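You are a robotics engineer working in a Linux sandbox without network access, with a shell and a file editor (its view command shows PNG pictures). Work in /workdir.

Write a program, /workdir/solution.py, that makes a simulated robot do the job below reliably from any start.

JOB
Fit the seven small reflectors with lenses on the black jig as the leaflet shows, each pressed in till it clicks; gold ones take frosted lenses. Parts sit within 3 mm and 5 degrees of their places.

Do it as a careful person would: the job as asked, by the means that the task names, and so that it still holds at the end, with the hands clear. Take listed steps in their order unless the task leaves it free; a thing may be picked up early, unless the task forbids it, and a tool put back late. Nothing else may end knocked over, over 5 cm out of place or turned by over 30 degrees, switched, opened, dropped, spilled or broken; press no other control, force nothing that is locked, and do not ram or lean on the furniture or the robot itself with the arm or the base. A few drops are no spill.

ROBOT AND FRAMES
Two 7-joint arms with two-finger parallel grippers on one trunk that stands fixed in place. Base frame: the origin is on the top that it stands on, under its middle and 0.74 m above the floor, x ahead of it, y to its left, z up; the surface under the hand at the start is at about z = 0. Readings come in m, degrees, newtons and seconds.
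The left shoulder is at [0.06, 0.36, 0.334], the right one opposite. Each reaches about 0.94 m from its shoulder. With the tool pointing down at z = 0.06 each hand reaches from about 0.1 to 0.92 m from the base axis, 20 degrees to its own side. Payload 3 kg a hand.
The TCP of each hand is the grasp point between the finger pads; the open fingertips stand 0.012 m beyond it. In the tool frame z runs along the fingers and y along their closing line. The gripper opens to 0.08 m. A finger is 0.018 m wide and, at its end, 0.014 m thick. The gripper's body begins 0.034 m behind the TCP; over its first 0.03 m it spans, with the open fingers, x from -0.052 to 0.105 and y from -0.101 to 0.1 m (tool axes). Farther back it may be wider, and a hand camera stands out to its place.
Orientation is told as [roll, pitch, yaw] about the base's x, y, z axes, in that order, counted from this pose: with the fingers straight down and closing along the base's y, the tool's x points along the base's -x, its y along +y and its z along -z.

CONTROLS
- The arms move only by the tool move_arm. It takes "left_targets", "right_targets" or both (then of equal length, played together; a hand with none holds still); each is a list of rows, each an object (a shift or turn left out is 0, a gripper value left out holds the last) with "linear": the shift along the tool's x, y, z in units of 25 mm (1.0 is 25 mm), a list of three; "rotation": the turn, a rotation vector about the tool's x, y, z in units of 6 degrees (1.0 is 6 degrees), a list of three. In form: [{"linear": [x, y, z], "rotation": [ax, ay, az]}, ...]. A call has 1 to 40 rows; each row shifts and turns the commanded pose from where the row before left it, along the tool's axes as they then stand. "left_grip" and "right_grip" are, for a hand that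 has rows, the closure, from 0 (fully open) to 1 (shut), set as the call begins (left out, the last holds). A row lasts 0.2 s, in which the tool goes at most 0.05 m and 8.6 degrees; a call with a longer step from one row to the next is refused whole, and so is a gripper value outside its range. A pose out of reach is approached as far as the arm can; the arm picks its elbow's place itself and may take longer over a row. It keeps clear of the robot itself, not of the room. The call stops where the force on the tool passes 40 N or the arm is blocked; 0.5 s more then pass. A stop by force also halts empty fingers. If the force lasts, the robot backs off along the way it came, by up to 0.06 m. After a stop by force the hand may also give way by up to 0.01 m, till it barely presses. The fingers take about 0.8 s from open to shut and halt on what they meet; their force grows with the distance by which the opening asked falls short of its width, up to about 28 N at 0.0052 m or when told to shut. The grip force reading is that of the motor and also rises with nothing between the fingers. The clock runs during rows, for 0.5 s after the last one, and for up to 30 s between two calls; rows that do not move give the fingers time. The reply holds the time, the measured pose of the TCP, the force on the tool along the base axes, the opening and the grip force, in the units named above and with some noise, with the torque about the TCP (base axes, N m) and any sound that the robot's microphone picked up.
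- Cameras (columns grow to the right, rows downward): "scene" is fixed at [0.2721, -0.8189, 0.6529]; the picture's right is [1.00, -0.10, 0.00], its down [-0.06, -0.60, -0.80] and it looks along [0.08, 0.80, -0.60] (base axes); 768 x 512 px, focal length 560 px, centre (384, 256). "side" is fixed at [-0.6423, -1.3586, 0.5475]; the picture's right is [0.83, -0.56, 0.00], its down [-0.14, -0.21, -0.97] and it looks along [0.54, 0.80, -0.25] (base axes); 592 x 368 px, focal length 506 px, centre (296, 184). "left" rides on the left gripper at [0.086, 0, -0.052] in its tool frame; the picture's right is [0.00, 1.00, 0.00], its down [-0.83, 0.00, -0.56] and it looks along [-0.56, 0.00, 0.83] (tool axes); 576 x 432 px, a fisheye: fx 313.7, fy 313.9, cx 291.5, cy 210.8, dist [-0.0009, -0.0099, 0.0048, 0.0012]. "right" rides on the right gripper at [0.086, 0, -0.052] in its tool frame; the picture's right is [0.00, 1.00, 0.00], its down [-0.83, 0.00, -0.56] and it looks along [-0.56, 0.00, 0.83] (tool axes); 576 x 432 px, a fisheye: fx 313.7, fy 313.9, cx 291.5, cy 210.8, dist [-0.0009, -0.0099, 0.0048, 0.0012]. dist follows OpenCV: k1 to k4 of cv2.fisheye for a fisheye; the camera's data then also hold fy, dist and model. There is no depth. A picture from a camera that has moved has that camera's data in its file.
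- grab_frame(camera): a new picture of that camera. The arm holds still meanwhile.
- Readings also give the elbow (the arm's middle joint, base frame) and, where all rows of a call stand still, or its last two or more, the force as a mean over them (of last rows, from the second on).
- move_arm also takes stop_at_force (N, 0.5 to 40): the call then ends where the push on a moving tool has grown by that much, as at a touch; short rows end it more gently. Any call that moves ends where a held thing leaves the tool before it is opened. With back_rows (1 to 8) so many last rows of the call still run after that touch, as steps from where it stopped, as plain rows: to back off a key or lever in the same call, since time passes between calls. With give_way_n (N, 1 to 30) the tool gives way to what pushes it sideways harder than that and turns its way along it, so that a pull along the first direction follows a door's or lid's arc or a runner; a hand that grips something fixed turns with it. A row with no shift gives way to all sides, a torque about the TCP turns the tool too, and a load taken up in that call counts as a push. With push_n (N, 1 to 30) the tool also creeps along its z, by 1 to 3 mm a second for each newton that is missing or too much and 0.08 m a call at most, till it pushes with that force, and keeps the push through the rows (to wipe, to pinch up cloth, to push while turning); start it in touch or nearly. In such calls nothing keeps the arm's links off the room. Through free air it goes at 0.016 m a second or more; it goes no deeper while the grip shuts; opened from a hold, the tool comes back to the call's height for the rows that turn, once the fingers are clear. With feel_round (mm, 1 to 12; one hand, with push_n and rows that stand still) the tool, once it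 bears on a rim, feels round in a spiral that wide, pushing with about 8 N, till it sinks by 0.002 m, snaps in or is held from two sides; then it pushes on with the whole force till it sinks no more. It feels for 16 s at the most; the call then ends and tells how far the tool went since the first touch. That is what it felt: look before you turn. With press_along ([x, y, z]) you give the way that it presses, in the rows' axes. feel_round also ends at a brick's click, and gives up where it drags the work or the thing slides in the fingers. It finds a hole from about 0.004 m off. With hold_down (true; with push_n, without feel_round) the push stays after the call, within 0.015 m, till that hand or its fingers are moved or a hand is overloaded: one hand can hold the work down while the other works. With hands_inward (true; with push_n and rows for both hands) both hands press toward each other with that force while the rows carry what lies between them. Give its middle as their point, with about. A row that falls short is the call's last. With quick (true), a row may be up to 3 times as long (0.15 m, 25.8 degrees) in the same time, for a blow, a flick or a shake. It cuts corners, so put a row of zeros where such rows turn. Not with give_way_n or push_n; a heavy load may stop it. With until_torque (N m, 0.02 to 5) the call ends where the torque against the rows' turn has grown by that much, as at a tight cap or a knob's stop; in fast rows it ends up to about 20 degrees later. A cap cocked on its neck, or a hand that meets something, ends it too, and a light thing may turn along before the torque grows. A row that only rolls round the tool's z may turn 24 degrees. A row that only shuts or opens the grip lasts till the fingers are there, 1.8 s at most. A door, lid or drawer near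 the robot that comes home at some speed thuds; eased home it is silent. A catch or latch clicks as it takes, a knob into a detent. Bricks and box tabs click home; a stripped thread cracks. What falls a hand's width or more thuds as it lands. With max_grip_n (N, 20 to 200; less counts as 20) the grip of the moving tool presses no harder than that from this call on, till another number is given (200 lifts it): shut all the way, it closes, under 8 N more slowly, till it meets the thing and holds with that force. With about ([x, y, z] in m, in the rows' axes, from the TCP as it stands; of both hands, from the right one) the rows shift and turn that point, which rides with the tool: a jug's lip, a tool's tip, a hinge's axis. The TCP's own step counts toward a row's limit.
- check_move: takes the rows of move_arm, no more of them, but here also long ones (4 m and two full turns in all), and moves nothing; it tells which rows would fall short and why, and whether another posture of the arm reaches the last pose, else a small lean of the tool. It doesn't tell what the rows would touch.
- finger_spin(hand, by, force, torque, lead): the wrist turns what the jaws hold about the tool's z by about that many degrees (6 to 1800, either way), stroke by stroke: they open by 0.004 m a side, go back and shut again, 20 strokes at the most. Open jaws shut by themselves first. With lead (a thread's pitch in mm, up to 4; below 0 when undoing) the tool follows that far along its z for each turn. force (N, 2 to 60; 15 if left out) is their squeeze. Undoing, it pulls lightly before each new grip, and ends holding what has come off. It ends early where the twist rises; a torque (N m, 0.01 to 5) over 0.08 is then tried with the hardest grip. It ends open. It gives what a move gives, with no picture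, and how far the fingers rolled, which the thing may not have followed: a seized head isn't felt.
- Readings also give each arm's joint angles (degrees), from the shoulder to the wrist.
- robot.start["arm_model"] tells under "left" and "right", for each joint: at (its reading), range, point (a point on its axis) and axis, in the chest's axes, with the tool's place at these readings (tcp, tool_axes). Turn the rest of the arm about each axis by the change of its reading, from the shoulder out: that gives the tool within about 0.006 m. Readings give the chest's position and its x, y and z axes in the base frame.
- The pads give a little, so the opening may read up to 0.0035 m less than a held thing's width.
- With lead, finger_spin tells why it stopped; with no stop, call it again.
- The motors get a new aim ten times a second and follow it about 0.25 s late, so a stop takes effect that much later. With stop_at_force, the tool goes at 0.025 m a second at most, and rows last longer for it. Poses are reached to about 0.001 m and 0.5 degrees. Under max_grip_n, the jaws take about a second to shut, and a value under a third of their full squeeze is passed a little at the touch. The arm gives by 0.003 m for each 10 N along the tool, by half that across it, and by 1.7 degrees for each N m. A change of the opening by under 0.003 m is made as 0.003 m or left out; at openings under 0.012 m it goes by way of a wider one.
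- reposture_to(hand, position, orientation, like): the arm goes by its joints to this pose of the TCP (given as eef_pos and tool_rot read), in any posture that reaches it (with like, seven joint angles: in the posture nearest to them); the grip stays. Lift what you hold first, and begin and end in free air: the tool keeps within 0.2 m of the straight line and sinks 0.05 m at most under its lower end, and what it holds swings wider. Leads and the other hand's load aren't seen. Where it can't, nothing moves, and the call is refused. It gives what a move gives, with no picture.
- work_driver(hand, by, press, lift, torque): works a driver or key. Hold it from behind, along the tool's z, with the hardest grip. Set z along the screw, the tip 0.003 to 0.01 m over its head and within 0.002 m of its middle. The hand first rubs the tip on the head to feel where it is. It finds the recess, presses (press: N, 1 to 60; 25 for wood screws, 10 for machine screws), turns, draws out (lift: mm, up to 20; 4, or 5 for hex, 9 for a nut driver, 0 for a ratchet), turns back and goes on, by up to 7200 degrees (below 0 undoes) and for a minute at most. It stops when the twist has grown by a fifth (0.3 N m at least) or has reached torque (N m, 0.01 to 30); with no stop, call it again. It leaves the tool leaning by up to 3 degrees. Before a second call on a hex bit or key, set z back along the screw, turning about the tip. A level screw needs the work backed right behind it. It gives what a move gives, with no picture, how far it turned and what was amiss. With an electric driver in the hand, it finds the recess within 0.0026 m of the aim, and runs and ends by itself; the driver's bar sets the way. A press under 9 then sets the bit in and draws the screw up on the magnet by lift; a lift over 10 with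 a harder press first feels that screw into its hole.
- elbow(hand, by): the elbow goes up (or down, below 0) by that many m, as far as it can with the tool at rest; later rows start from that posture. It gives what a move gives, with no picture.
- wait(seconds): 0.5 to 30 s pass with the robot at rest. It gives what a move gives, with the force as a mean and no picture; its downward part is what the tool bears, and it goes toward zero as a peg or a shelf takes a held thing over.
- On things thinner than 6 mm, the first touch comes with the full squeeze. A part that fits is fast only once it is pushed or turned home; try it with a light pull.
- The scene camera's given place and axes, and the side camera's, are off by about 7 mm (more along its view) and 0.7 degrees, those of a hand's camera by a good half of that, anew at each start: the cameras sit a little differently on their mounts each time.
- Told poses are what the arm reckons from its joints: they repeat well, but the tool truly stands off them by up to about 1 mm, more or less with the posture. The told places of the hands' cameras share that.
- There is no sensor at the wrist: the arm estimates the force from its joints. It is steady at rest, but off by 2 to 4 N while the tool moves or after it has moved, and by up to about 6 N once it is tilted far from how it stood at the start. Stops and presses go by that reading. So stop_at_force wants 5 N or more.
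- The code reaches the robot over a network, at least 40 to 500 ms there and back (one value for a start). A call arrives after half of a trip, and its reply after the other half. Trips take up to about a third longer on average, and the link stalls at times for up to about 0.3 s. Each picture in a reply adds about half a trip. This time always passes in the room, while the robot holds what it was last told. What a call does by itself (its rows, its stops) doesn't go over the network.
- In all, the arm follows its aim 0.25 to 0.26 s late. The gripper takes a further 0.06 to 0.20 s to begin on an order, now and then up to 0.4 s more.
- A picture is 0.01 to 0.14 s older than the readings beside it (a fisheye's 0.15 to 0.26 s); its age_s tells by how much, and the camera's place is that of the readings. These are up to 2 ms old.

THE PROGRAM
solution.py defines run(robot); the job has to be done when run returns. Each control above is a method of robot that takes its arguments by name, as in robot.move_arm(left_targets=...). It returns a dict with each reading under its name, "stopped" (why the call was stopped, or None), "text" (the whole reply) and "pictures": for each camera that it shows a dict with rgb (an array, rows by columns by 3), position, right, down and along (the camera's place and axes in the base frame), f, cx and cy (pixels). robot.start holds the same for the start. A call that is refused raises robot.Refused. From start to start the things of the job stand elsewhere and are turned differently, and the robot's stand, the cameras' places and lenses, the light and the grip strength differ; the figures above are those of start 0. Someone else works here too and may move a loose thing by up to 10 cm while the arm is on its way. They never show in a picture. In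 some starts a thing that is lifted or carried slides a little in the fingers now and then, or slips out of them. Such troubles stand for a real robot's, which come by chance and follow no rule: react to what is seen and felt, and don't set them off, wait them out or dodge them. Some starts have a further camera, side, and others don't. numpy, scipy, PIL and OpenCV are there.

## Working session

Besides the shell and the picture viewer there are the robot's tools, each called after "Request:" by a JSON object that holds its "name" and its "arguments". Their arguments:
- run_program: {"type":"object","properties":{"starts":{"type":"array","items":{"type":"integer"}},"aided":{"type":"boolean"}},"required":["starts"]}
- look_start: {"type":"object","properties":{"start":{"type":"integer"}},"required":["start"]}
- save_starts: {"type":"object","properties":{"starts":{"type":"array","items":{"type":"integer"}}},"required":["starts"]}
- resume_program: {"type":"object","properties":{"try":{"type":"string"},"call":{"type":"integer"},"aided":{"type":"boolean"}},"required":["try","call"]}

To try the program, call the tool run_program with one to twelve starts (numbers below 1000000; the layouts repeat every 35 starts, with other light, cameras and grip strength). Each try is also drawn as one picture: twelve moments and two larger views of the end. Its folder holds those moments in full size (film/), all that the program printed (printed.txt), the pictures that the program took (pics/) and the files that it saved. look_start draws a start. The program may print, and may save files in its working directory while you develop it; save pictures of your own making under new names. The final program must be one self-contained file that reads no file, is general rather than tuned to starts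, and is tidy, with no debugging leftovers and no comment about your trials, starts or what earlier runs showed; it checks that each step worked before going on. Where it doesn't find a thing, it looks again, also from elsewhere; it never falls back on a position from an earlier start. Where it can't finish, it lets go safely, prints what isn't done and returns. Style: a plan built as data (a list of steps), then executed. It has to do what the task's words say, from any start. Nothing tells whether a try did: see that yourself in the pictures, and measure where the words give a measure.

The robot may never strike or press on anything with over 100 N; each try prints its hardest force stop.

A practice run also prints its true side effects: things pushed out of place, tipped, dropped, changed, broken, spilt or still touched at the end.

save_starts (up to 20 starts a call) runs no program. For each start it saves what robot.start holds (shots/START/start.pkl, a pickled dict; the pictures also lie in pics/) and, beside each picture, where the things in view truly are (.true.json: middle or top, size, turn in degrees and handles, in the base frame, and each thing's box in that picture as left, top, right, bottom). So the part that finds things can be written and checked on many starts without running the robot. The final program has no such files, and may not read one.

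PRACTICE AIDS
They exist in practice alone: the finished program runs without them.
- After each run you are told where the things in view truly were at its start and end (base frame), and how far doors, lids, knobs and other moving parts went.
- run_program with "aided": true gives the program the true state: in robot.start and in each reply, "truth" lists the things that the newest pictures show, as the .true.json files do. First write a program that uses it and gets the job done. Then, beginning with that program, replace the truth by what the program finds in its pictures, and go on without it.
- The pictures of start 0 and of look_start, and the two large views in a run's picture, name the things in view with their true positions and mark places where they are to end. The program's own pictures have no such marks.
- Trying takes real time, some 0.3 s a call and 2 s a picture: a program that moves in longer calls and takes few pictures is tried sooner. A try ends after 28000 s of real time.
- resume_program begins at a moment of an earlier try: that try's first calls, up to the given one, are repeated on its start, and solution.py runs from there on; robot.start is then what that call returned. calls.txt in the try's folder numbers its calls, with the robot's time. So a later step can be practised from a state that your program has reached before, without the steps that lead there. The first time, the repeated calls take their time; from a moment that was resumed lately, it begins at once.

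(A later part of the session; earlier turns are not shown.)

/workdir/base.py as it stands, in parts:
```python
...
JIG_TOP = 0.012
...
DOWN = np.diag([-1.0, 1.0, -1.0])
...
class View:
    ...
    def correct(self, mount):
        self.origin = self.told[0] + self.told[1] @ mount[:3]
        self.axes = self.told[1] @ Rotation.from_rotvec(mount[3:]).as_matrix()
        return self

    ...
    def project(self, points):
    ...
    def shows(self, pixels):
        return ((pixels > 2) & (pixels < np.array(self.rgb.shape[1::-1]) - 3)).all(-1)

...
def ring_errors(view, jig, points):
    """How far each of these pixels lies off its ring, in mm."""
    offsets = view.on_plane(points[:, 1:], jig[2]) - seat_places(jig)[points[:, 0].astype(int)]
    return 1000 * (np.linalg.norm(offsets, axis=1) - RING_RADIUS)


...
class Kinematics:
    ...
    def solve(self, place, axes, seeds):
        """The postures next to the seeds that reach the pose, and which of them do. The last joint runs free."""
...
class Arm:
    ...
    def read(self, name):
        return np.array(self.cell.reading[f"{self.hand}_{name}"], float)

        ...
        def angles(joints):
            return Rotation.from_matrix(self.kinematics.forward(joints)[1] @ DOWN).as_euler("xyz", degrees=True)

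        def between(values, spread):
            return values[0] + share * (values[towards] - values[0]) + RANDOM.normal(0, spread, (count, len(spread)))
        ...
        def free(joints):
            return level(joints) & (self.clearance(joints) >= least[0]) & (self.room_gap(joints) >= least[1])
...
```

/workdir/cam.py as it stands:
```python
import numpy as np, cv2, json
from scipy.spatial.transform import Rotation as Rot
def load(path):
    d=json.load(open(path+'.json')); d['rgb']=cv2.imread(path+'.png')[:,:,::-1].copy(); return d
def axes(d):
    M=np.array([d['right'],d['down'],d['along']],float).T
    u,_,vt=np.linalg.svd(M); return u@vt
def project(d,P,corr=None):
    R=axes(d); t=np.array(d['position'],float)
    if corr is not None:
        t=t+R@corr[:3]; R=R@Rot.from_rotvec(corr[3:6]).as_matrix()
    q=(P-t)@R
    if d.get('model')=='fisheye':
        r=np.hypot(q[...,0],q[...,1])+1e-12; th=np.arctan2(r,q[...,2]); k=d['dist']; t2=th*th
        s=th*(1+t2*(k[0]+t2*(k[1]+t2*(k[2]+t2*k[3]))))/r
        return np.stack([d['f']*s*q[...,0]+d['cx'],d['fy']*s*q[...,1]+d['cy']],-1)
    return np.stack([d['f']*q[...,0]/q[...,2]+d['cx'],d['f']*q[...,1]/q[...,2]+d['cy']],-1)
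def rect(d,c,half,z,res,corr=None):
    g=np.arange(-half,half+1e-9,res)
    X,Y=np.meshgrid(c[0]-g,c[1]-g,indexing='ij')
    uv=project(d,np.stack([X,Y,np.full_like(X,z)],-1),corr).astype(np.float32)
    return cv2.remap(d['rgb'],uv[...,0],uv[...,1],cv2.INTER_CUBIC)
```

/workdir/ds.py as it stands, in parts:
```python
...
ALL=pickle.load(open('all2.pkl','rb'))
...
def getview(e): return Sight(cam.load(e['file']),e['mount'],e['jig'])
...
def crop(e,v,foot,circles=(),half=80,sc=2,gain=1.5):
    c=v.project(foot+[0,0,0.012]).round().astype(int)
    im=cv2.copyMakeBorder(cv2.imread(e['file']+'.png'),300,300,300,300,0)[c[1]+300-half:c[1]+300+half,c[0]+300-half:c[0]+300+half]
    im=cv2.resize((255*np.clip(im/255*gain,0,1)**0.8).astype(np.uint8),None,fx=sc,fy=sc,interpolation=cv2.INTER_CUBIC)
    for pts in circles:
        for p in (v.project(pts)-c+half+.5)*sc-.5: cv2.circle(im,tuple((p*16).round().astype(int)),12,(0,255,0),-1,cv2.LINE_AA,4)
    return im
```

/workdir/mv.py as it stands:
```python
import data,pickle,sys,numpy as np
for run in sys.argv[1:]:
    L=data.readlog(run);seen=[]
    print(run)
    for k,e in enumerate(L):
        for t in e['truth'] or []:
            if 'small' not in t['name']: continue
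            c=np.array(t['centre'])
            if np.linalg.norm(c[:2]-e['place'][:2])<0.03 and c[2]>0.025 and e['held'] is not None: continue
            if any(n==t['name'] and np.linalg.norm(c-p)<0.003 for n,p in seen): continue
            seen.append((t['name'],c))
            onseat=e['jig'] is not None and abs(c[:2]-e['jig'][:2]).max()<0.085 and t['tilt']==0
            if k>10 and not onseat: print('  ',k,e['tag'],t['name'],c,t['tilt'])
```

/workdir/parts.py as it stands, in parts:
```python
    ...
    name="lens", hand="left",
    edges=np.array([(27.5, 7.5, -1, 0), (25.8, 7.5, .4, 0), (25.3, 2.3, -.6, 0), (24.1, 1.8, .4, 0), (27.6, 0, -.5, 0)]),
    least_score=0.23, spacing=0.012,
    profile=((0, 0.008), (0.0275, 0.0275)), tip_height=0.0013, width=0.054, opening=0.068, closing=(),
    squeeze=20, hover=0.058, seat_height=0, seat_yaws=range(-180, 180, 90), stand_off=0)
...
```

```bash
cd /workdir && python mv.py runs/030_start67 runs/030_start35 | cut -c1-150 | head -30; grep -nE "^(9[4-9]|23[89]|24[0-3]) " runs/030_start35/log.txt | cut -c1-170; grep -n "LOOK" runs/030_start67/log.txt | sed -n '64,76p'; ls runs/030_start67/pics | sed -n '1,4p'; cat data.py | head -30
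```

```text
runs/030_start67
   18 _drop<lay_lens small frosted lens [0.352 0.264 0.008] 0
   55 _drop<press_in small silver reflector [ 0.404 -0.171  0.016] 115
runs/030_start35
   19 look_from<search small frosted lens [ 0.355 -0.004  0.021] 12
   25 look_from<search small frosted lens [0.375 0.288 0.008] 0
   39 look_from<search small clear lens [0.403 0.071 0.02 ] 10
   49 look_from<search small gold reflector [ 0.337 -0.106  0.037] 10
102:94 lower<take t 144.4 [0.359, 0.0382, 0.0299] [-0.2, 0.1, 0.1] F [0.6, -0.2, -0.9] op 0.0674 0.1   J [ 96  31 -39 142  57  23   6]
103:95 set_opening<take t 145.8 [0.359, 0.0381, 0.03] [-0.2, 0.1, 0.1] F [0.0, -0.8, -1.0] op 0.0531 18.3   J [ 96  31 -39 142  57  23   6]
104:96 take<bring t 146.6 [0.3592, 0.0376, 0.038] [-0.2, 0.1, 0.1] F [0.6, -0.7, -2.8] op 0.0531 18.6   J [ 97  30 -41 143  55  24   8]
105:97 take<bring t 147.6 [0.3591, 0.0348, 0.0578] [-0.2, 0.2, 0.0] F [0.6, -0.7, -2.8] op 0.0531 18.2   J [101  26 -45 144  50  25  12]
106:98 swing<travel t 150.6 [0.3554, -0.0154, 0.0571] [0.1, 0.2, -83.8] F [0.5, -0.9, -2.1] op 0.0327 0.0 STOP d thing left the tool; the commanded pose   J [ 87  24 -30 
108:99 set_opening<let_go t 151.8 [0.3556, -0.0152, 0.0571] [0.1, 0.3, -83.8] F [0.3, -0.9, -2.0] op 0.0676 0.1   J [ 87  25 -30 139  32  23 -55]
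267:238 set_opening<take t 341.5 [0.2038, 0.28, 0.0201] [-0.1, 34.8, 14.9] F [2.7, 1.3, -0.4] op 0.0531 18.2   J [ 96  31 -61 168  69  57 -23]
268:239 take<bring t 342.2 [0.2038, 0.2805, 0.0279] [0.0, 34.8, 14.9] F [2.3, 1.0, -2.4] op 0.0531 17.8   J [ 98  29 -64 169  67  56 -22]
269:240 take<bring t 343.4 [0.2293, 0.2879, 0.0576] [-0.1, 34.8, 14.8] F [2.4, 0.0, -1.8] op 0.0531 18.1   J [106  27 -79 168  56  59 -17]
270:241 swing<travel t 345.5 [0.3176, 0.1605, 0.0724] [-2.1, 33.3, 45.6] F [0.3, 1.0, -1.0] op 0.0531 18.5   J [ 92  15 -62 157  69  50  14]
271:242 swing<travel t 347.3 [0.4041, 0.0674, 0.0606] [-0.4, 34.6, 75.1] F [0.9, 1.2, 0.0] op 0.0322 0.1 STOP d thing left the tool; the commanded pose   J [ 66  21 -30 1
273:243 set_opening<let_go t 348.5 [0.404, 0.0681, 0.0611] [-0.4, 34.5, 75.1] F [1.3, 0.9, -0.7] op 0.0679 0.0   J [ 66  21 -30 142  88  41  34]
501:LOOK 63 look_from<search
504:LOOK 64 look_from<search
509:LOOK 65 look_from<search
512:LOOK 66 look_from<search
515:LOOK 67 look_from<search
518:LOOK 68 look_from<search
521:LOOK 69 look_from<search
524:LOOK 70 look_from<search
527:LOOK 71 look_from<search
530:LOOK 72 look_from<search
533:LOOK 73 look_from<search
538:LOOK 74 look_from<search
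541:LOOK 75 look_from<search
000_left.json
000_left.png
000_right.json
000_right.png
"""python data.py runs/X...: copies the hand pictures of these runs to ds/ and indexes them in all.pkl"""
import pickle,glob,json,sys,os,shutil,numpy as np
def readlog(run):
    f=open(run+'/log.pkl','rb');L=[]
    while True:
        try: x=pickle.load(f)
        except EOFError: return L
        L+=x if isinstance(x,list) else [x]
def entries(run):
    log=readlog(run)
    files={h:sorted(glob.glob(f'{run}/pics/*_{h}.json'),key=lambda f:int(f.split('/')[-1].split('_')[0])) for h in ('left','right')}
    files={h:[f for f in fs if not f.split('/')[-1].startswith('000_')] for h,fs in files.items()}
    final={}
    for e in log: final[e['hand']]=(e['mount'],e['jig'])
    for n,e in enumerate(log):
        fs=files[e['hand']]
        for k,f in enumerate(fs):
            if np.allclose(json.load(open(f))['position'],e['position']):
                e['file']=f[:-5];del fs[:k+1];break
        else: continue
        e['run']=run.split('/')[1];e['n']=n
        e['mount'],e['jig']=final[e['hand']]
        yield e
if __name__=='__main__':
    ALL=pickle.load(open('all2.pkl','rb')) if os.path.exists('all2.pkl') else []
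    for r in sys.argv[1:]:
        name=r.split('/')[1];ALL=[e for e in ALL if e['run']!=name];os.makedirs('ds/'+name,exist_ok=True)
        for e in entries(r):
            f=f"ds/{name}/{e['n']}"
            for x in('.png','.json'): shutil.copy(e['file']+x,f+x)
```

```bash
cd /workdir && python data.py runs/030_* >/dev/null; cat > build.py <<'EOF'
import re,sys
s=''.join(open(f).read() for f in ('base.py','parts.py','job.py'))
s=''.join(l for l in s.splitlines(True) if not re.match(r'\s*(log\(|report\(|self\.white=|self\.first=)',l))
open('solution.py','w').write(s)
for i,l in enumerate(s.splitlines(),1):
    if len(l)>120: print(i,len(l),l)
EOF
python build.py; python -m pyflakes solution.py; python -m pycodestyle --max-line-length=120 solution.py | head
```

```text
180 127         rings = [ring_errors(view.correct(x[:6]), np.insert(x[6:], 2, JIG_TOP), points) for view, points in zip(views, traces)]
353 122         """(posture, index, strain), best first, for the tool axes of each index; the stages are places passed in turn."""
379 121         axes = Rotation.from_euler("xyz", np.c_[between(angles(ends)[:, :2], [6, 8]), angles(seeds)[:, 2]], degrees=True)
415 121             blocked = [(i, j) for i, j in zip(path, path[1:]) if not free(np.linspace(nodes[i], nodes[j], 25)[1:]).all()]
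423 124         """Go by the joints to a posture; unless the jaws are wide open, in pieces that each tilt the tool only a little."""
495 121     edges=np.array([(27.5, 7.5, -1, 0), (25.8, 7.5, .4, 0), (25.3, 2.3, -.6, 0), (24.1, 1.8, .4, 0), (27.6, 0, -.5, 0)]),
python3.13: No module named pyflakes
python3.13: No module named pycodestyle
```

```bash
cd /workdir && python - <<'EOF'
def sub(s,a,b):
    assert s.count(a)==1,(a,s.count(a));return s.replace(a,b)
s=open('base.py').read()
s=sub(s,'''        rings = [ring_errors(view.correct(x[:6]), np.insert(x[6:], 2, JIG_TOP), points) for view, points in zip(views, traces)]
''','''        pose = np.insert(x[6:], 2, JIG_TOP)
        rings = [ring_errors(view.correct(x[:6]), pose, points) for view, points in zip(views, traces)]
''')
s=sub(s,'''"""(posture, index, strain), best first, for the tool axes of each index; the stages are places passed in turn."""''','''"""(posture, index of the tool axes, strain), best first; the stages are places passed in turn."""''')
s=sub(s,'''        axes = Rotation.from_euler("xyz", np.c_[between(angles(ends)[:, :2], [6, 8]), angles(seeds)[:, 2]], degrees=True)
        joints, reached = self.kinematics.solve(places, axes.as_matrix() @ DOWN, seeds)
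''','''        turns = np.c_[between(angles(ends)[:, :2], [6, 8]), angles(seeds)[:, 2]]
        axes = Rotation.from_euler("xyz", turns, degrees=True).as_matrix() @ DOWN
        joints, reached = self.kinematics.solve(places, axes, seeds)
''')
s=sub(s,'''            blocked = [(i, j) for i, j in zip(path, path[1:]) if not free(np.linspace(nodes[i], nodes[j], 25)[1:]).all()]
''','''            legs = zip(path, path[1:])
            blocked = [(i, j) for i, j in legs if not free(np.linspace(nodes[i], nodes[j], 25)[1:]).all()]
''')
s=sub(s,'''"""Go by the joints to a posture; unless the jaws are wide open, in pieces that each tilt the tool only a little."""''','''"""Go by the joints to a posture; unless the jaws are wide open, in pieces that tilt the tool only a little."""''')
open('base.py','w').write(s)
s=open('parts.py').read()
s=sub(s,'''    edges=np.array([(27.5, 7.5, -1, 0), (25.8, 7.5, .4, 0), (25.3, 2.3, -.6, 0), (24.1, 1.8, .4, 0), (27.6, 0, -.5, 0)]),
''','''    edges=np.array([(27.5, 7.5, -1, 0), (25.8, 7.5, .4, 0), (25.3, 2.3, -.6, 0), (24.1, 1.8, .4, 0),
                    (27.6, 0, -.5, 0)]),
''')
open('parts.py','w').write(s)
EOF
python build.py; python -c "import solution"; grep -nE "log\(|report|print" solution.py; cp solution.py bak/solution_v1_tidy.py
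```

```text
16:# The jig: seat centres in its own frame, half its size, printed ring radius, height of its top (m).
129:        red, blue = np.log(colours[..., 0] + 15), np.log(colours[..., 2] + 15)
146:    """Rows of (seat, column, row): pixels on the printed rings, searched within reach of where they are expected."""
519:    down, right = np.gradient(blur(np.log(colours[..., 1] + 20), sigma))
630:        edges = np.linalg.norm(np.gradient(blur(np.log(self.rgb + 20), 1), axis=(0, 1)), axis=(0, 3)) > 0.05
1080:                print(f"Not done: nothing is fitted, as {trouble}.")
1083:                print(f"Not done: {' '.join(map(str, step))}, as {trouble}.")
```

Request:
{"name": "run_program", "arguments": {"starts": [100,101,102,103,104,105,106,107,108,109]}}

```text
start 100: the program ran to its end; ended at 630 s after 430 calls; force stops 1, the hardest at 40 N; side effects: none; picture: runs/031_start100/film.png
truly, at the start (base frame, m): small clear lens middle [0.316, 0.436, 0.008], turned -98.0 degrees; small clear lens middle [0.347, 0.364, 0.008], turned -98.0 degrees; small frosted lens middle [0.397, 0.426, 0.008], turned -98.0 degrees; small frosted lens middle [0.429, 0.352, 0.008], turned -98.0 degrees; small frosted lens middle [0.38, 0.291, 0.008], turned -98.0 degrees; small clear lens middle [0.266, 0.376, 0.008], turned -98.0 degrees; small clear lens middle [0.298, 0.3, 0.008], turned -98.0 degrees; small silver reflector middle [0.338, -0.15, 0.021], turned -104.0 degrees; small silver reflector middle [0.203, -0.187, 0.021], turned -104.0 degrees; small gold reflector middle [0.259, -0.131, 0.021], turned -104.0 degrees; small gold reflector middle [0.283, -0.207, 0.021], turned -104.0 degrees; small gold reflector middle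 [0.224, -0.261, 0.021], turned -104.0 degrees; small silver reflector middle [0.362, -0.226, 0.021], turned -104.0 degrees; small silver reflector middle [0.305, -0.281, 0.021], turned -104.0 degrees; lens fitting leaflet middle [0.623, -0.023, 0.133], turned -92.0 degrees; dark green tray middle [0.348, 0.363, 0.006], turned -98.0 degrees
truly, at the end (base frame, m): small clear lens middle [0.285, 0.119, 0.016], turned 142.0 degrees; small clear lens middle [0.285, 0.04, 0.016], turned -142.0 degrees; small frosted lens middle [0.355, 0.16, 0.016], turned -53.0 degrees; small frosted lens middle [0.355, 0.08, 0.016], turned -174.0 degrees; small frosted lens middle [0.354, 0.0, 0.016], turned -157.0 degrees; small clear lens middle [0.425, 0.12, 0.016], turned 163.0 degrees; small clear lens middle [0.426, 0.04, 0.016], turned -145.0 degrees; small silver reflector middle [0.285, 0.119, 0.031], turned -121.0 degrees; small silver reflector middle [0.285, 0.04, 0.031], turned -118.0 degrees; small gold reflector middle [0.355, 0.16, 0.031], turned -179.0 degrees; small gold reflector middle [0.355, 0.08, 0.031], turned -165.0 degrees; small gold reflector middle [0.354, 0.0, 0.031], turned 153.0 degrees; small silver reflector middle [0.425, 0.12, 0.031], turned -150.0 degrees; small silver reflector middle [0.426, 0.04, 0.031], turned -136.0 degrees

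start 101: the program ran to its end; ended at 583 s after 417 calls; force stops 0; side effects: none; picture: runs/031_start101/film.png
truly, at the start (base frame, m): small clear lens middle [0.33, 0.354, 0.008], turned -89.0 degrees; small clear lens middle [0.371, 0.286, 0.008], turned -89.0 degrees; small frosted lens middle [0.411, 0.355, 0.008], turned -89.0 degrees; small frosted lens middle [0.453, 0.287, 0.008], turned -89.0 degrees; small frosted lens middle [0.413, 0.219, 0.008], turned -89.0 degrees; small clear lens middle [0.289, 0.286, 0.008], turned -89.0 degrees; small clear lens middle [0.331, 0.216, 0.008], turned -89.0 degrees; small silver reflector middle [0.36, -0.245, 0.021], turned -88.0 degrees; small silver reflector middle [0.241, -0.318, 0.021], turned -88.0 degrees; small gold reflector middle [0.278, -0.249, 0.021], turned -88.0 degrees; small gold reflector middle [0.322, -0.315, 0.021], turned -88.0 degrees; small gold reflector middle [0.281, -0.384, 0.021], turned -88.0 degrees; small silver reflector middle [0.404, -0.311, 0.021], turned -88.0 degrees; small silver reflector middle [0.364, -0.38, 0.021], turned -88.0 degrees; lens fitting leaflet middle [0.615, -0.132, 0.133], turned -87.0 degrees; dark green tray middle [0.372, 0.286, 0.006], turned -89.0 degrees
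truly, at the end (base frame, m): small clear lens middle [0.285, 0.02, 0.016], turned -150.0 degrees; small clear lens middle [0.424, 0.02, 0.016], turned -179.0 degrees; small frosted lens middle [0.355, 0.06, 0.016], turned 133.0 degrees; small frosted lens middle [0.355, -0.02, 0.016], turned -179.0 degrees; small frosted lens middle [0.355, -0.1, 0.016], turned -146.0 degrees; small clear lens middle [0.285, -0.06, 0.016], turned -104.0 degrees; small clear lens middle [0.425, -0.059, 0.016], turned -14.0 degrees; small silver reflector middle [0.285, 0.02, 0.031], turned -119.0 degrees; small silver reflector middle [0.285, -0.06, 0.031], turned -118.0 degrees; small gold reflector middle [0.355, 0.06, 0.031], turned -149.0 degrees; small gold reflector middle [0.355, -0.02, 0.031], turned -132.0 degrees; small gold reflector middle [0.355, -0.1, 0.031], turned -85.0 degrees; small silver reflector middle [0.424, 0.02, 0.031], turned -104.0 degrees; small silver reflector middle [0.425, -0.059, 0.031], turned -118.0 degrees

start 102: the program ran to its end; ended at 558 s after 420 calls; force stops 1, the hardest at 40 N; side effects: none; picture: runs/031_start102/film.png
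truly, at the start (base frame, m): small clear lens middle [0.256, 0.358, 0.008], turned -87.0 degrees; small clear lens middle [0.3, 0.292, 0.008], turned -87.0 degrees; small frosted lens middle [0.337, 0.363, 0.008], turned -87.0 degrees; small frosted lens middle [0.382, 0.296, 0.008], turned -87.0 degrees; small frosted lens middle [0.345, 0.227, 0.008], turned -87.0 degrees; small clear lens middle [0.218, 0.289, 0.008], turned -87.0 degrees; small clear lens middle [0.263, 0.221, 0.008], turned -87.0 degrees; small silver reflector middle [0.366, -0.251, 0.021], turned -104.0 degrees; small silver reflector middle [0.232, -0.29, 0.021], turned -104.0 degrees; small gold reflector middle [0.287, -0.233, 0.021], turned -104.0 degrees; small gold reflector middle [0.311, -0.309, 0.021], turned -104.0 degrees; small gold reflector middle [0.254, -0.364, 0.021], turned -104.0 degrees; small silver reflector middle [0.391, -0.327, 0.021], turned -104.0 degrees; small silver reflector middle [0.334, -0.383, 0.021], turned -104.0 degrees; lens fitting leaflet middle [0.608, -0.028, 0.133], turned -89.0 degrees; dark green tray middle [0.301, 0.292, 0.006], turned -87.0 degrees
truly, at the end (base frame, m): small clear lens middle [0.285, 0.019, 0.016], turned -42.0 degrees; small clear lens middle [0.285, -0.06, 0.016], turned -57.0 degrees; small frosted lens middle [0.355, 0.06, 0.016], turned -97.0 degrees; small frosted lens middle [0.355, -0.02, 0.016], turned 125.0 degrees; small frosted lens middle [0.354, -0.1, 0.016], turned -145.0 degrees; small clear lens middle [0.425, 0.02, 0.016], turned -12.0 degrees; small clear lens middle [0.424, -0.06, 0.016], turned -26.0 degrees; small silver reflector middle [0.285, 0.019, 0.031], turned -74.0 degrees; small silver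 reflector middle [0.285, -0.06, 0.031], turned -149.0 degrees; small gold reflector middle [0.355, 0.06, 0.031], turned -159.0 degrees; small gold reflector middle [0.355, -0.02, 0.031], turned -88.0 degrees; small gold reflector middle [0.354, -0.1, 0.031], turned -102.0 degrees; small silver reflector middle [0.425, 0.02, 0.031], turned -118.0 degrees; small silver reflector middle [0.424, -0.06, 0.031], turned -103.0 degrees

start 103: the program ran to its end; ended at 609 s after 447 calls; force stops 0; side effects: none; picture: runs/031_start103/film.png
truly, at the start (base frame, m): small clear lens middle [0.229, 0.536, 0.008], turned -71.0 degrees; small clear lens middle [0.289, 0.485, 0.008], turned -71.0 degrees; small frosted lens middle [0.306, 0.563, 0.008], turned -71.0 degrees; small frosted lens middle [0.367, 0.512, 0.008], turned -71.0 degrees; small frosted lens middle [0.351, 0.435, 0.008], turned -71.0 degrees; small clear lens middle [0.212, 0.459, 0.008], turned -71.0 degrees; small clear lens middle [0.274, 0.406, 0.008], turned -71.0 degrees; small silver reflector middle [0.334, -0.044, 0.021], turned -110.0 degrees; small silver reflector middle [0.196, -0.066, 0.021], turned -110.0 degrees; small gold reflector middle [0.257, -0.016, 0.021], turned -110.0 degrees; small gold reflector middle [0.272, -0.095, 0.021], turned -110.0 degrees; small gold reflector middle [0.209, -0.142, 0.021], turned -110.0 degrees; small silver reflector middle [0.35, -0.122, 0.021], turned -110.0 degrees; small silver reflector middle [0.287, -0.17, 0.021], turned -110.0 degrees; lens fitting leaflet middle [0.624, 0.18, 0.133], turned -88.0 degrees; dark green tray middle [0.29, 0.485, 0.006], turned -71.0 degrees
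truly, at the end (base frame, m): small clear lens middle [0.285, 0.221, 0.016], turned 107.0 degrees; small clear lens middle [0.424, 0.219, 0.016], turned -53.0 degrees; small frosted lens middle [0.355, 0.26, 0.016], turned -116.0 degrees; small frosted lens middle [0.354, 0.179, 0.016], turned -56.0 degrees; small frosted lens middle [0.356, 0.1, 0.016], turned -144.0 degrees; small clear lens middle [0.285, 0.141, 0.016], turned -131.0 degrees; small clear lens middle [0.424, 0.14, 0.016], turned -85.0 degrees; small silver reflector middle [0.285, 0.221, 0.031], turned -38.0 degrees; small silver reflector middle [0.285, 0.141, 0.031], turned -66.0 degrees; small gold reflector middle [0.355, 0.26, 0.031], turned -125.0 degrees; small gold reflector middle [0.354, 0.179, 0.031], turned 175.0 degrees; small gold reflector middle [0.356, 0.1, 0.031], turned -32.0 degrees; small silver reflector middle [0.424, 0.219, 0.031], turned -3.0 degrees; small silver reflector middle [0.424, 0.14, 0.031], turned 10.0 degrees

start 104: the program ran to its end; ended at 752 s after 454 calls; force stops 0; side effects: none; picture: runs/031_start104/film.png
truly, at the start (base frame, m): small clear lens middle [0.232, 0.521, 0.008], turned -78.0 degrees; small clear lens middle [0.286, 0.463, 0.008], turned -78.0 degrees; small frosted lens middle [0.312, 0.539, 0.008], turned -78.0 degrees; small frosted lens middle [0.366, 0.48, 0.008], turned -78.0 degrees; small frosted lens middle [0.341, 0.405, 0.008], turned -78.0 degrees; small clear lens middle [0.206, 0.447, 0.008], turned -78.0 degrees; small clear lens middle [0.261, 0.387, 0.008], turned -78.0 degrees; small silver reflector middle [0.279, -0.05, 0.021], turned -97.0 degrees; small silver reflector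 middle [0.15, -0.104, 0.021], turned -97.0 degrees; small gold reflector middle [0.198, -0.041, 0.021], turned -97.0 degrees; small gold reflector middle [0.232, -0.114, 0.021], turned -97.0 degrees; small gold reflector middle [0.181, -0.175, 0.021], turned -97.0 degrees; small silver reflector middle [0.313, -0.122, 0.021], turned -97.0 degrees; small silver reflector middle [0.264, -0.184, 0.021], turned -97.0 degrees; lens fitting leaflet middle [0.613, 0.218, 0.133], turned -93.0 degrees; dark green tray middle [0.287, 0.463, 0.006], turned -78.0 degrees
truly, at the end (base frame, m): small clear lens middle [0.285, 0.219, 0.016], turned 134.0 degrees; small clear lens middle [0.425, 0.22, 0.016], turned -60.0 degrees; small frosted lens middle [0.355, 0.26, 0.016], turned -49.0 degrees; small frosted lens middle [0.355, 0.181, 0.016], turned 178.0 degrees; small frosted lens middle [0.356, 0.1, 0.016], turned -153.0 degrees; small clear lens middle [0.284, 0.14, 0.016], turned -149.0 degrees; small clear lens middle [0.425, 0.141, 0.016], turned -71.0 degrees; small silver reflector middle [0.285, 0.219, 0.031], turned -125.0 degrees; small silver reflector middle [0.284, 0.14, 0.031], turned -141.0 degrees; small gold reflector middle [0.355, 0.26, 0.031], turned 167.0 degrees; small gold reflector middle [0.355, 0.181, 0.031], turned -171.0 degrees; small gold reflector middle [0.356, 0.1, 0.031], turned 173.0 degrees; small silver reflector middle [0.425, 0.22, 0.031], turned -159.0 degrees; small silver reflector middle [0.425, 0.141, 0.031], turned -149.0 degrees

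start 105: the program ran to its end; ended at 600 s after 420 calls; force stops 0; side effects: none; picture: runs/031_start105/film.png
truly, at the start (base frame, m): small clear lens middle [0.241, 0.35, 0.008], turned -86.0 degrees; small clear lens middle [0.285, 0.284, 0.008], turned -86.0 degrees; small frosted lens middle [0.323, 0.355, 0.008], turned -86.0 degrees; small frosted lens middle [0.368, 0.289, 0.008], turned -86.0 degrees; small frosted lens middle [0.331, 0.219, 0.008], turned -86.0 degrees; small clear lens middle [0.204, 0.28, 0.008], turned -86.0 degrees; small clear lens middle [0.249, 0.212, 0.008], turned -86.0 degrees; small silver reflector middle [0.389, -0.269, 0.021], turned -99.0 degrees; small silver reflector middle [0.258, -0.318, 0.021], turned -99.0 degrees; small gold reflector middle [0.309, -0.257, 0.021], turned -99.0 degrees; small gold reflector middle [0.339, -0.331, 0.021], turned -99.0 degrees; small gold reflector middle [0.286, -0.389, 0.021], turned -99.0 degrees; small silver reflector middle [0.42, -0.342, 0.021], turned -99.0 degrees; small silver reflector middle [0.368, -0.402, 0.021], turned -99.0 degrees; lens fitting leaflet middle [0.612, -0.092, 0.133], turned -88.0 degrees; dark green tray middle [0.286, 0.284, 0.006], turned -86.0 degrees
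truly, at the end (base frame, m): small clear lens middle [0.285, 0.019, 0.016], turned 140.0 degrees; small clear lens middle [0.285, -0.06, 0.016], turned -72.0 degrees; small frosted lens middle [0.355, 0.06, 0.016], turned -130.0 degrees; small frosted lens middle [0.355, -0.02, 0.016], turned -177.0 degrees; small frosted lens middle [0.355, -0.099, 0.016], turned -146.0 degrees; small clear lens middle [0.424, 0.02, 0.016], turned -10.0 degrees; small clear lens middle [0.425, -0.06, 0.016], turned -26.0 degrees; small silver reflector middle [0.285, 0.019, 0.031], turned -70.0 degrees; small silver reflector middle [0.285, -0.06, 0.031], turned -70.0 degrees; small gold reflector middle [0.355, 0.06, 0.031], turned 37.0 degrees; small gold reflector middle [0.355, -0.02, 0.031], turned 21.0 degrees; small gold reflector middle [0.355, -0.099, 0.031], turned -100.0 degrees; small silver reflector middle [0.424, 0.02, 0.031], turned -53.0 degrees; small silver reflector middle [0.425, -0.06, 0.031], turned 7.0 degrees

start 106: the program ran to its end; ended at 620 s after 449 calls; force stops 0; side effects: none; picture: runs/031_start106/film.png
truly, at the start (base frame, m): small clear lens middle [0.249, 0.538, 0.008], turned -82.0 degrees; small clear lens middle [0.298, 0.476, 0.008], turned -82.0 degrees; small frosted lens middle [0.329, 0.55, 0.008], turned -82.0 degrees; small frosted lens middle [0.379, 0.487, 0.008], turned -82.0 degrees; small frosted lens middle [0.348, 0.415, 0.008], turned -82.0 degrees; small clear lens middle [0.216, 0.466, 0.008], turned -82.0 degrees; small clear lens middle [0.267, 0.402, 0.008], turned -82.0 degrees; small silver reflector middle [0.328, -0.068, 0.021], turned -116.0 degrees; small silver reflector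 middle [0.188, -0.077, 0.021], turned -116.0 degrees; small gold reflector middle [0.254, -0.033, 0.021], turned -116.0 degrees; small gold reflector middle [0.262, -0.112, 0.021], turned -116.0 degrees; small gold reflector middle [0.194, -0.154, 0.021], turned -116.0 degrees; small silver reflector middle [0.336, -0.147, 0.021], turned -116.0 degrees; small silver reflector middle [0.269, -0.189, 0.021], turned -116.0 degrees; lens fitting leaflet middle [0.624, 0.132, 0.133], turned -89.0 degrees; dark green tray middle [0.299, 0.476, 0.006], turned -82.0 degrees
truly, at the end (base frame, m): small clear lens middle [0.285, 0.219, 0.016], turned 128.0 degrees; small clear lens middle [0.425, 0.219, 0.016], turned -62.0 degrees; small frosted lens middle [0.355, 0.26, 0.016], turned -112.0 degrees; small frosted lens middle [0.355, 0.179, 0.016], turned -68.0 degrees; small frosted lens middle [0.355, 0.1, 0.016], turned -150.0 degrees; small clear lens middle [0.285, 0.139, 0.016], turned -146.0 degrees; small clear lens middle [0.425, 0.139, 0.016], turned -141.0 degrees; small silver reflector middle [0.285, 0.219, 0.031], turned -158.0 degrees; small silver reflector middle [0.285, 0.139, 0.031], turned -176.0 degrees; small gold reflector middle [0.355, 0.26, 0.031], turned 19.0 degrees; small gold reflector middle [0.355, 0.179, 0.031], turned -176.0 degrees; small gold reflector middle [0.355, 0.1, 0.031], turned 170.0 degrees; small silver reflector middle [0.425, 0.219, 0.031], turned -162.0 degrees; small silver reflector middle [0.425, 0.139, 0.031], turned -175.0 degrees

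start 107: the program ran to its end; ended at 595 s after 420 calls; force stops 0; side effects: none; picture: runs/031_start107/film.png
truly, at the start (base frame, m): small clear lens middle [0.255, 0.307, 0.008], turned -92.0 degrees; small clear lens middle [0.293, 0.238, 0.008], turned -92.0 degrees; small frosted lens middle [0.336, 0.306, 0.008], turned -92.0 degrees; small frosted lens middle [0.375, 0.235, 0.008], turned -92.0 degrees; small frosted lens middle [0.333, 0.169, 0.008], turned -92.0 degrees; small clear lens middle [0.211, 0.242, 0.008], turned -92.0 degrees; small clear lens middle [0.25, 0.17, 0.008], turned -92.0 degrees; small silver reflector middle [0.347, -0.278, 0.021], turned -87.0 degrees; small silver reflector middle [0.229, -0.354, 0.021], turned -87.0 degrees; small gold reflector middle [0.266, -0.283, 0.021], turned -87.0 degrees; small gold reflector middle [0.311, -0.349, 0.021], turned -87.0 degrees; small gold reflector middle [0.271, -0.418, 0.021], turned -87.0 degrees; small silver reflector middle [0.393, -0.343, 0.021], turned -87.0 degrees; small silver reflector middle [0.354, -0.413, 0.021], turned -87.0 degrees; lens fitting leaflet middle [0.62, -0.055, 0.133], turned -89.0 degrees; dark green tray middle [0.294, 0.238, 0.006], turned -92.0 degrees
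truly, at the end (base frame, m): small clear lens middle [0.285, -0.03, 0.016], turned 162.0 degrees; small clear lens middle [0.284, -0.11, 0.016], turned 149.0 degrees; small frosted lens middle [0.355, 0.01, 0.016], turned 149.0 degrees; small frosted lens middle [0.355, -0.069, 0.016], turned 171.0 degrees; small frosted lens middle [0.355, -0.149, 0.016], turned 119.0 degrees; small clear lens middle [0.425, -0.03, 0.016], turned 11.0 degrees; small clear lens middle [0.425, -0.11, 0.016], turned -166.0 degrees; small silver reflector middle [0.285, -0.03, 0.031], turned -104.0 degrees; small silver reflector middle [0.284, -0.11, 0.031], turned -116.0 degrees; small gold reflector middle [0.355, 0.01, 0.031], turned -148.0 degrees; small gold reflector middle [0.355, -0.069, 0.031], turned -87.0 degrees; small gold reflector middle [0.355, -0.149, 0.031], turned -56.0 degrees; small silver reflector middle [0.425, -0.03, 0.031], turned -43.0 degrees; small silver reflector middle [0.425, -0.11, 0.031], turned -57.0 degrees

start 108: the program ran to its end; ended at 554 s after 422 calls; force stops 0; side effects: none; picture: runs/031_start108/film.png
truly, at the start (base frame, m): small clear lens middle [0.262, 0.396, 0.008], turned -78.0 degrees; small clear lens middle [0.315, 0.338, 0.008], turned -78.0 degrees; small frosted lens middle [0.342, 0.414, 0.008], turned -78.0 degrees; small frosted lens middle [0.396, 0.355, 0.008], turned -78.0 degrees; small frosted lens middle [0.371, 0.28, 0.008], turned -78.0 degrees; small clear lens middle [0.235, 0.322, 0.008], turned -78.0 degrees; small clear lens middle [0.291, 0.261, 0.008], turned -78.0 degrees; small silver reflector middle [0.311, -0.201, 0.021], turned -76.0 degrees; small silver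 reflector middle [0.209, -0.297, 0.021], turned -76.0 degrees; small gold reflector middle [0.232, -0.221, 0.021], turned -76.0 degrees; small gold reflector middle [0.288, -0.277, 0.021], turned -76.0 degrees; small gold reflector middle [0.262, -0.352, 0.021], turned -76.0 degrees; small silver reflector middle [0.368, -0.257, 0.021], turned -76.0 degrees; small silver reflector middle [0.343, -0.332, 0.021], turned -76.0 degrees; lens fitting leaflet middle [0.627, 0.032, 0.133], turned -92.0 degrees; dark green tray middle [0.317, 0.337, 0.006], turned -78.0 degrees
truly, at the end (base frame, m): small clear lens middle [0.285, 0.07, 0.016], turned 163.0 degrees; small clear lens middle [0.425, 0.07, 0.016], turned -106.0 degrees; small frosted lens middle [0.355, 0.109, 0.016], turned -62.0 degrees; small frosted lens middle [0.355, 0.031, 0.016], turned 118.0 degrees; small frosted lens middle [0.355, -0.051, 0.016], turned -152.0 degrees; small clear lens middle [0.285, -0.01, 0.016], turned 89.0 degrees; small clear lens middle [0.425, -0.01, 0.016], turned -78.0 degrees; small silver reflector middle [0.285, 0.07, 0.031], turned -106.0 degrees; small silver reflector middle [0.285, -0.01, 0.031], turned 74.0 degrees; small gold reflector middle [0.355, 0.109, 0.031], turned -121.0 degrees; small gold reflector middle [0.355, 0.031, 0.031], turned -106.0 degrees; small gold reflector middle [0.355, -0.051, 0.031], turned -90.0 degrees; small silver reflector middle [0.425, 0.07, 0.031], turned -104.0 degrees; small silver reflector middle [0.425, -0.01, 0.031], turned 44.0 degrees

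start 109: the program ran to its end; ended at 655 s after 479 calls; force stops 0; side effects: none; picture: runs/031_start109/film.png
truly, at the start (base frame, m): small clear lens middle [0.269, 0.533, 0.008], turned -75.0 degrees; small clear lens middle [0.325, 0.477, 0.008], turned -75.0 degrees; small frosted lens middle [0.348, 0.554, 0.008], turned -75.0 degrees; small frosted lens middle [0.405, 0.498, 0.008], turned -75.0 degrees; small frosted lens middle [0.383, 0.422, 0.008], turned -75.0 degrees; small clear lens middle [0.246, 0.458, 0.008], turned -75.0 degrees; small clear lens middle [0.304, 0.4, 0.008], turned -75.0 degrees; small silver reflector middle [0.275, -0.051, 0.021], turned -98.0 degrees; small silver reflector middle [0.145, -0.102, 0.021], turned -98.0 degrees; small gold reflector middle [0.194, -0.04, 0.021], turned -98.0 degrees; small gold reflector middle [0.226, -0.113, 0.021], turned -98.0 degrees; small gold reflector middle [0.174, -0.173, 0.021], turned -98.0 degrees; small silver reflector middle [0.307, -0.123, 0.021], turned -98.0 degrees; small silver reflector middle [0.256, -0.184, 0.021], turned -98.0 degrees; dark green tray middle [0.326, 0.477, 0.006], turned -75.0 degrees; lens fitting leaflet middle [0.611, 0.173, 0.133], turned -88.0 degrees
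truly, at the end (base frame, m): small clear lens middle [0.285, 0.22, 0.016], turned 136.0 degrees; small clear lens middle [0.425, 0.22, 0.016], turned -79.0 degrees; small frosted lens middle [0.355, 0.259, 0.016], turned -122.0 degrees; small frosted lens middle [0.355, 0.179, 0.016], turned -58.0 degrees; small frosted lens middle [0.355, 0.101, 0.016], turned -152.0 degrees; small clear lens middle [0.285, 0.139, 0.016], turned -92.0 degrees; small clear lens middle [0.424, 0.14, 0.016], turned -153.0 degrees; small silver reflector middle [0.285, 0.22, 0.031], turned -114.0 degrees; small silver reflector middle [0.285, 0.139, 0.031], turned 177.0 degrees; small gold reflector middle [0.355, 0.259, 0.031], turned 172.0 degrees; small gold reflector middle [0.355, 0.179, 0.031], turned -158.0 degrees; small gold reflector middle [0.355, 0.101, 0.031], turned 172.0 degrees; small silver reflector middle [0.425, 0.22, 0.031], turned -161.0 degrees; small silver reflector middle [0.424, 0.14, 0.031], turned 161.0 degrees
```

```bash
cd /workdir && cmp solution.py bak/solution_v1_tidy.py && for r in runs/031_*; do echo -n "$r printed: "; wc -c < $r/printed.txt; done; ls runs/031_start109/pics | grep -c png
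```

```text
runs/031_start100 printed: 0
runs/031_start101 printed: 0
runs/031_start102 printed: 0
runs/031_start103 printed: 0
runs/031_start104 printed: 0
runs/031_start105 printed: 0
runs/031_start106 printed: 0
runs/031_start107 printed: 0
runs/031_start108 printed: 0
runs/031_start109 printed: 0
64
```

View /workdir/runs/031_start109/film.png

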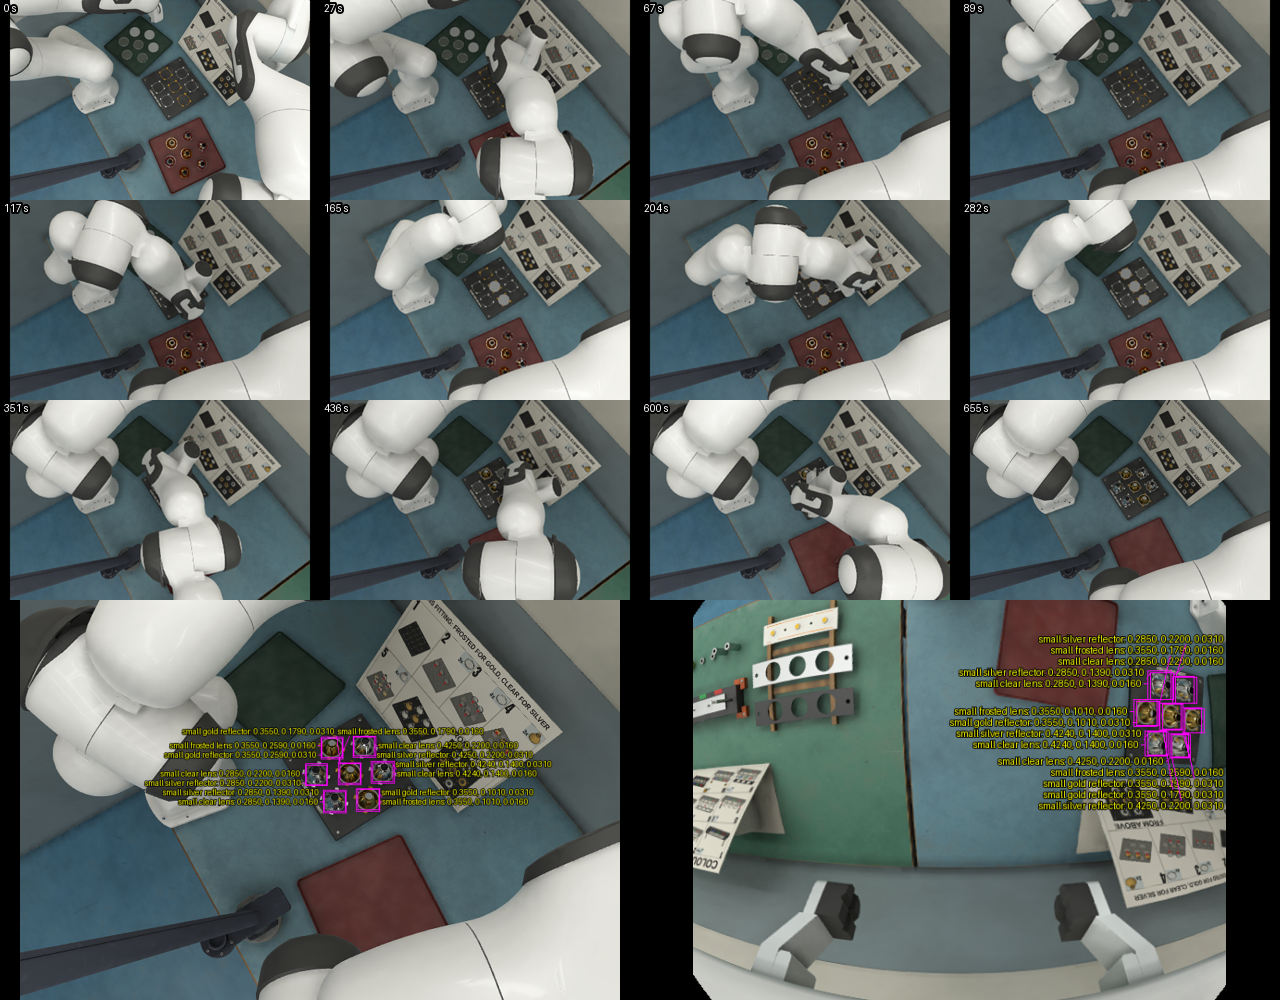

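```bash
cd /workdir && python - <<'EOF'
from ds import *
ims=[]
for e in ALL:
    if e['run']=='030_start67' and 55<=e['n']<=66:
        v=getview(e);p=v.project(np.array([0.404,-0.171,0.016]))
        print(e['n'],e['tag'],e['place'],p.round(),[t for t in e['truth'] if t['tilt']>60] if e['n']==56 else '')
        if v.shows(p): ims.append(crop(e,v,np.array([0.404,-0.171,0.004]),half=60,sc=3,gain=1.3))
ims=ims[:8];ims+=[ims[0]*0]*(-len(ims)%4)
cv2.imwrite('v/a.png',np.vstack([np.hstack(ims[i:i+4]) for i in range(0,len(ims),4)]))
print(collections.Counter((e['run'],t['name'],t['tilt']) for e in ALL for t in e['truth'] if 'small' in t['name'] and t['tilt']>40))
EOF
```

```text
55 _drop<press_in [ 0.41  -0.136  0.1  ] [234. 265.] 
56 look_from<search [ 0.41 -0.32  0.24] [431. 239.] [{'name': 'small silver reflector', 'centre': [0.404, -0.171, 0.016], 'size': [0.05, 0.048, 0.034], 'yaw': 29.0, 'tilt': 115, 'foot_top_z': [-0.013, 0.045]}]
57 look_from<search [ 0.35 -0.29  0.22] [421. 261.] 
58 look_from<search [ 0.47 -0.29  0.22] [429. 227.] 
59 look_from<search [ 0.42  -0.14   0.201] [263. 219.] 
60 look_from<search [ 0.42  -0.019  0.18 ] [127. 244.] 
61 look_from<search [ 0.42  -0.419  0.22 ] [511. 182.] 
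62 look_from<search [ 0.48 -0.07  0.16] [158. 170.] 
63 look_from<search [ 0.36  -0.119  0.16 ] [235. 311.] 
64 look_from<search [0.42 0.1  0.2 ] [ 56. 272.] 
65 look_from<search [ 0.41 -0.32  0.24] [431. 222.] 
66 look_from<search [ 0.35  -0.289  0.22 ] [414. 280.] 
Counter({('027_start63', 'small frosted lens', 180): 151, ('030_start67', 'small silver reflector', 115): 65})
```

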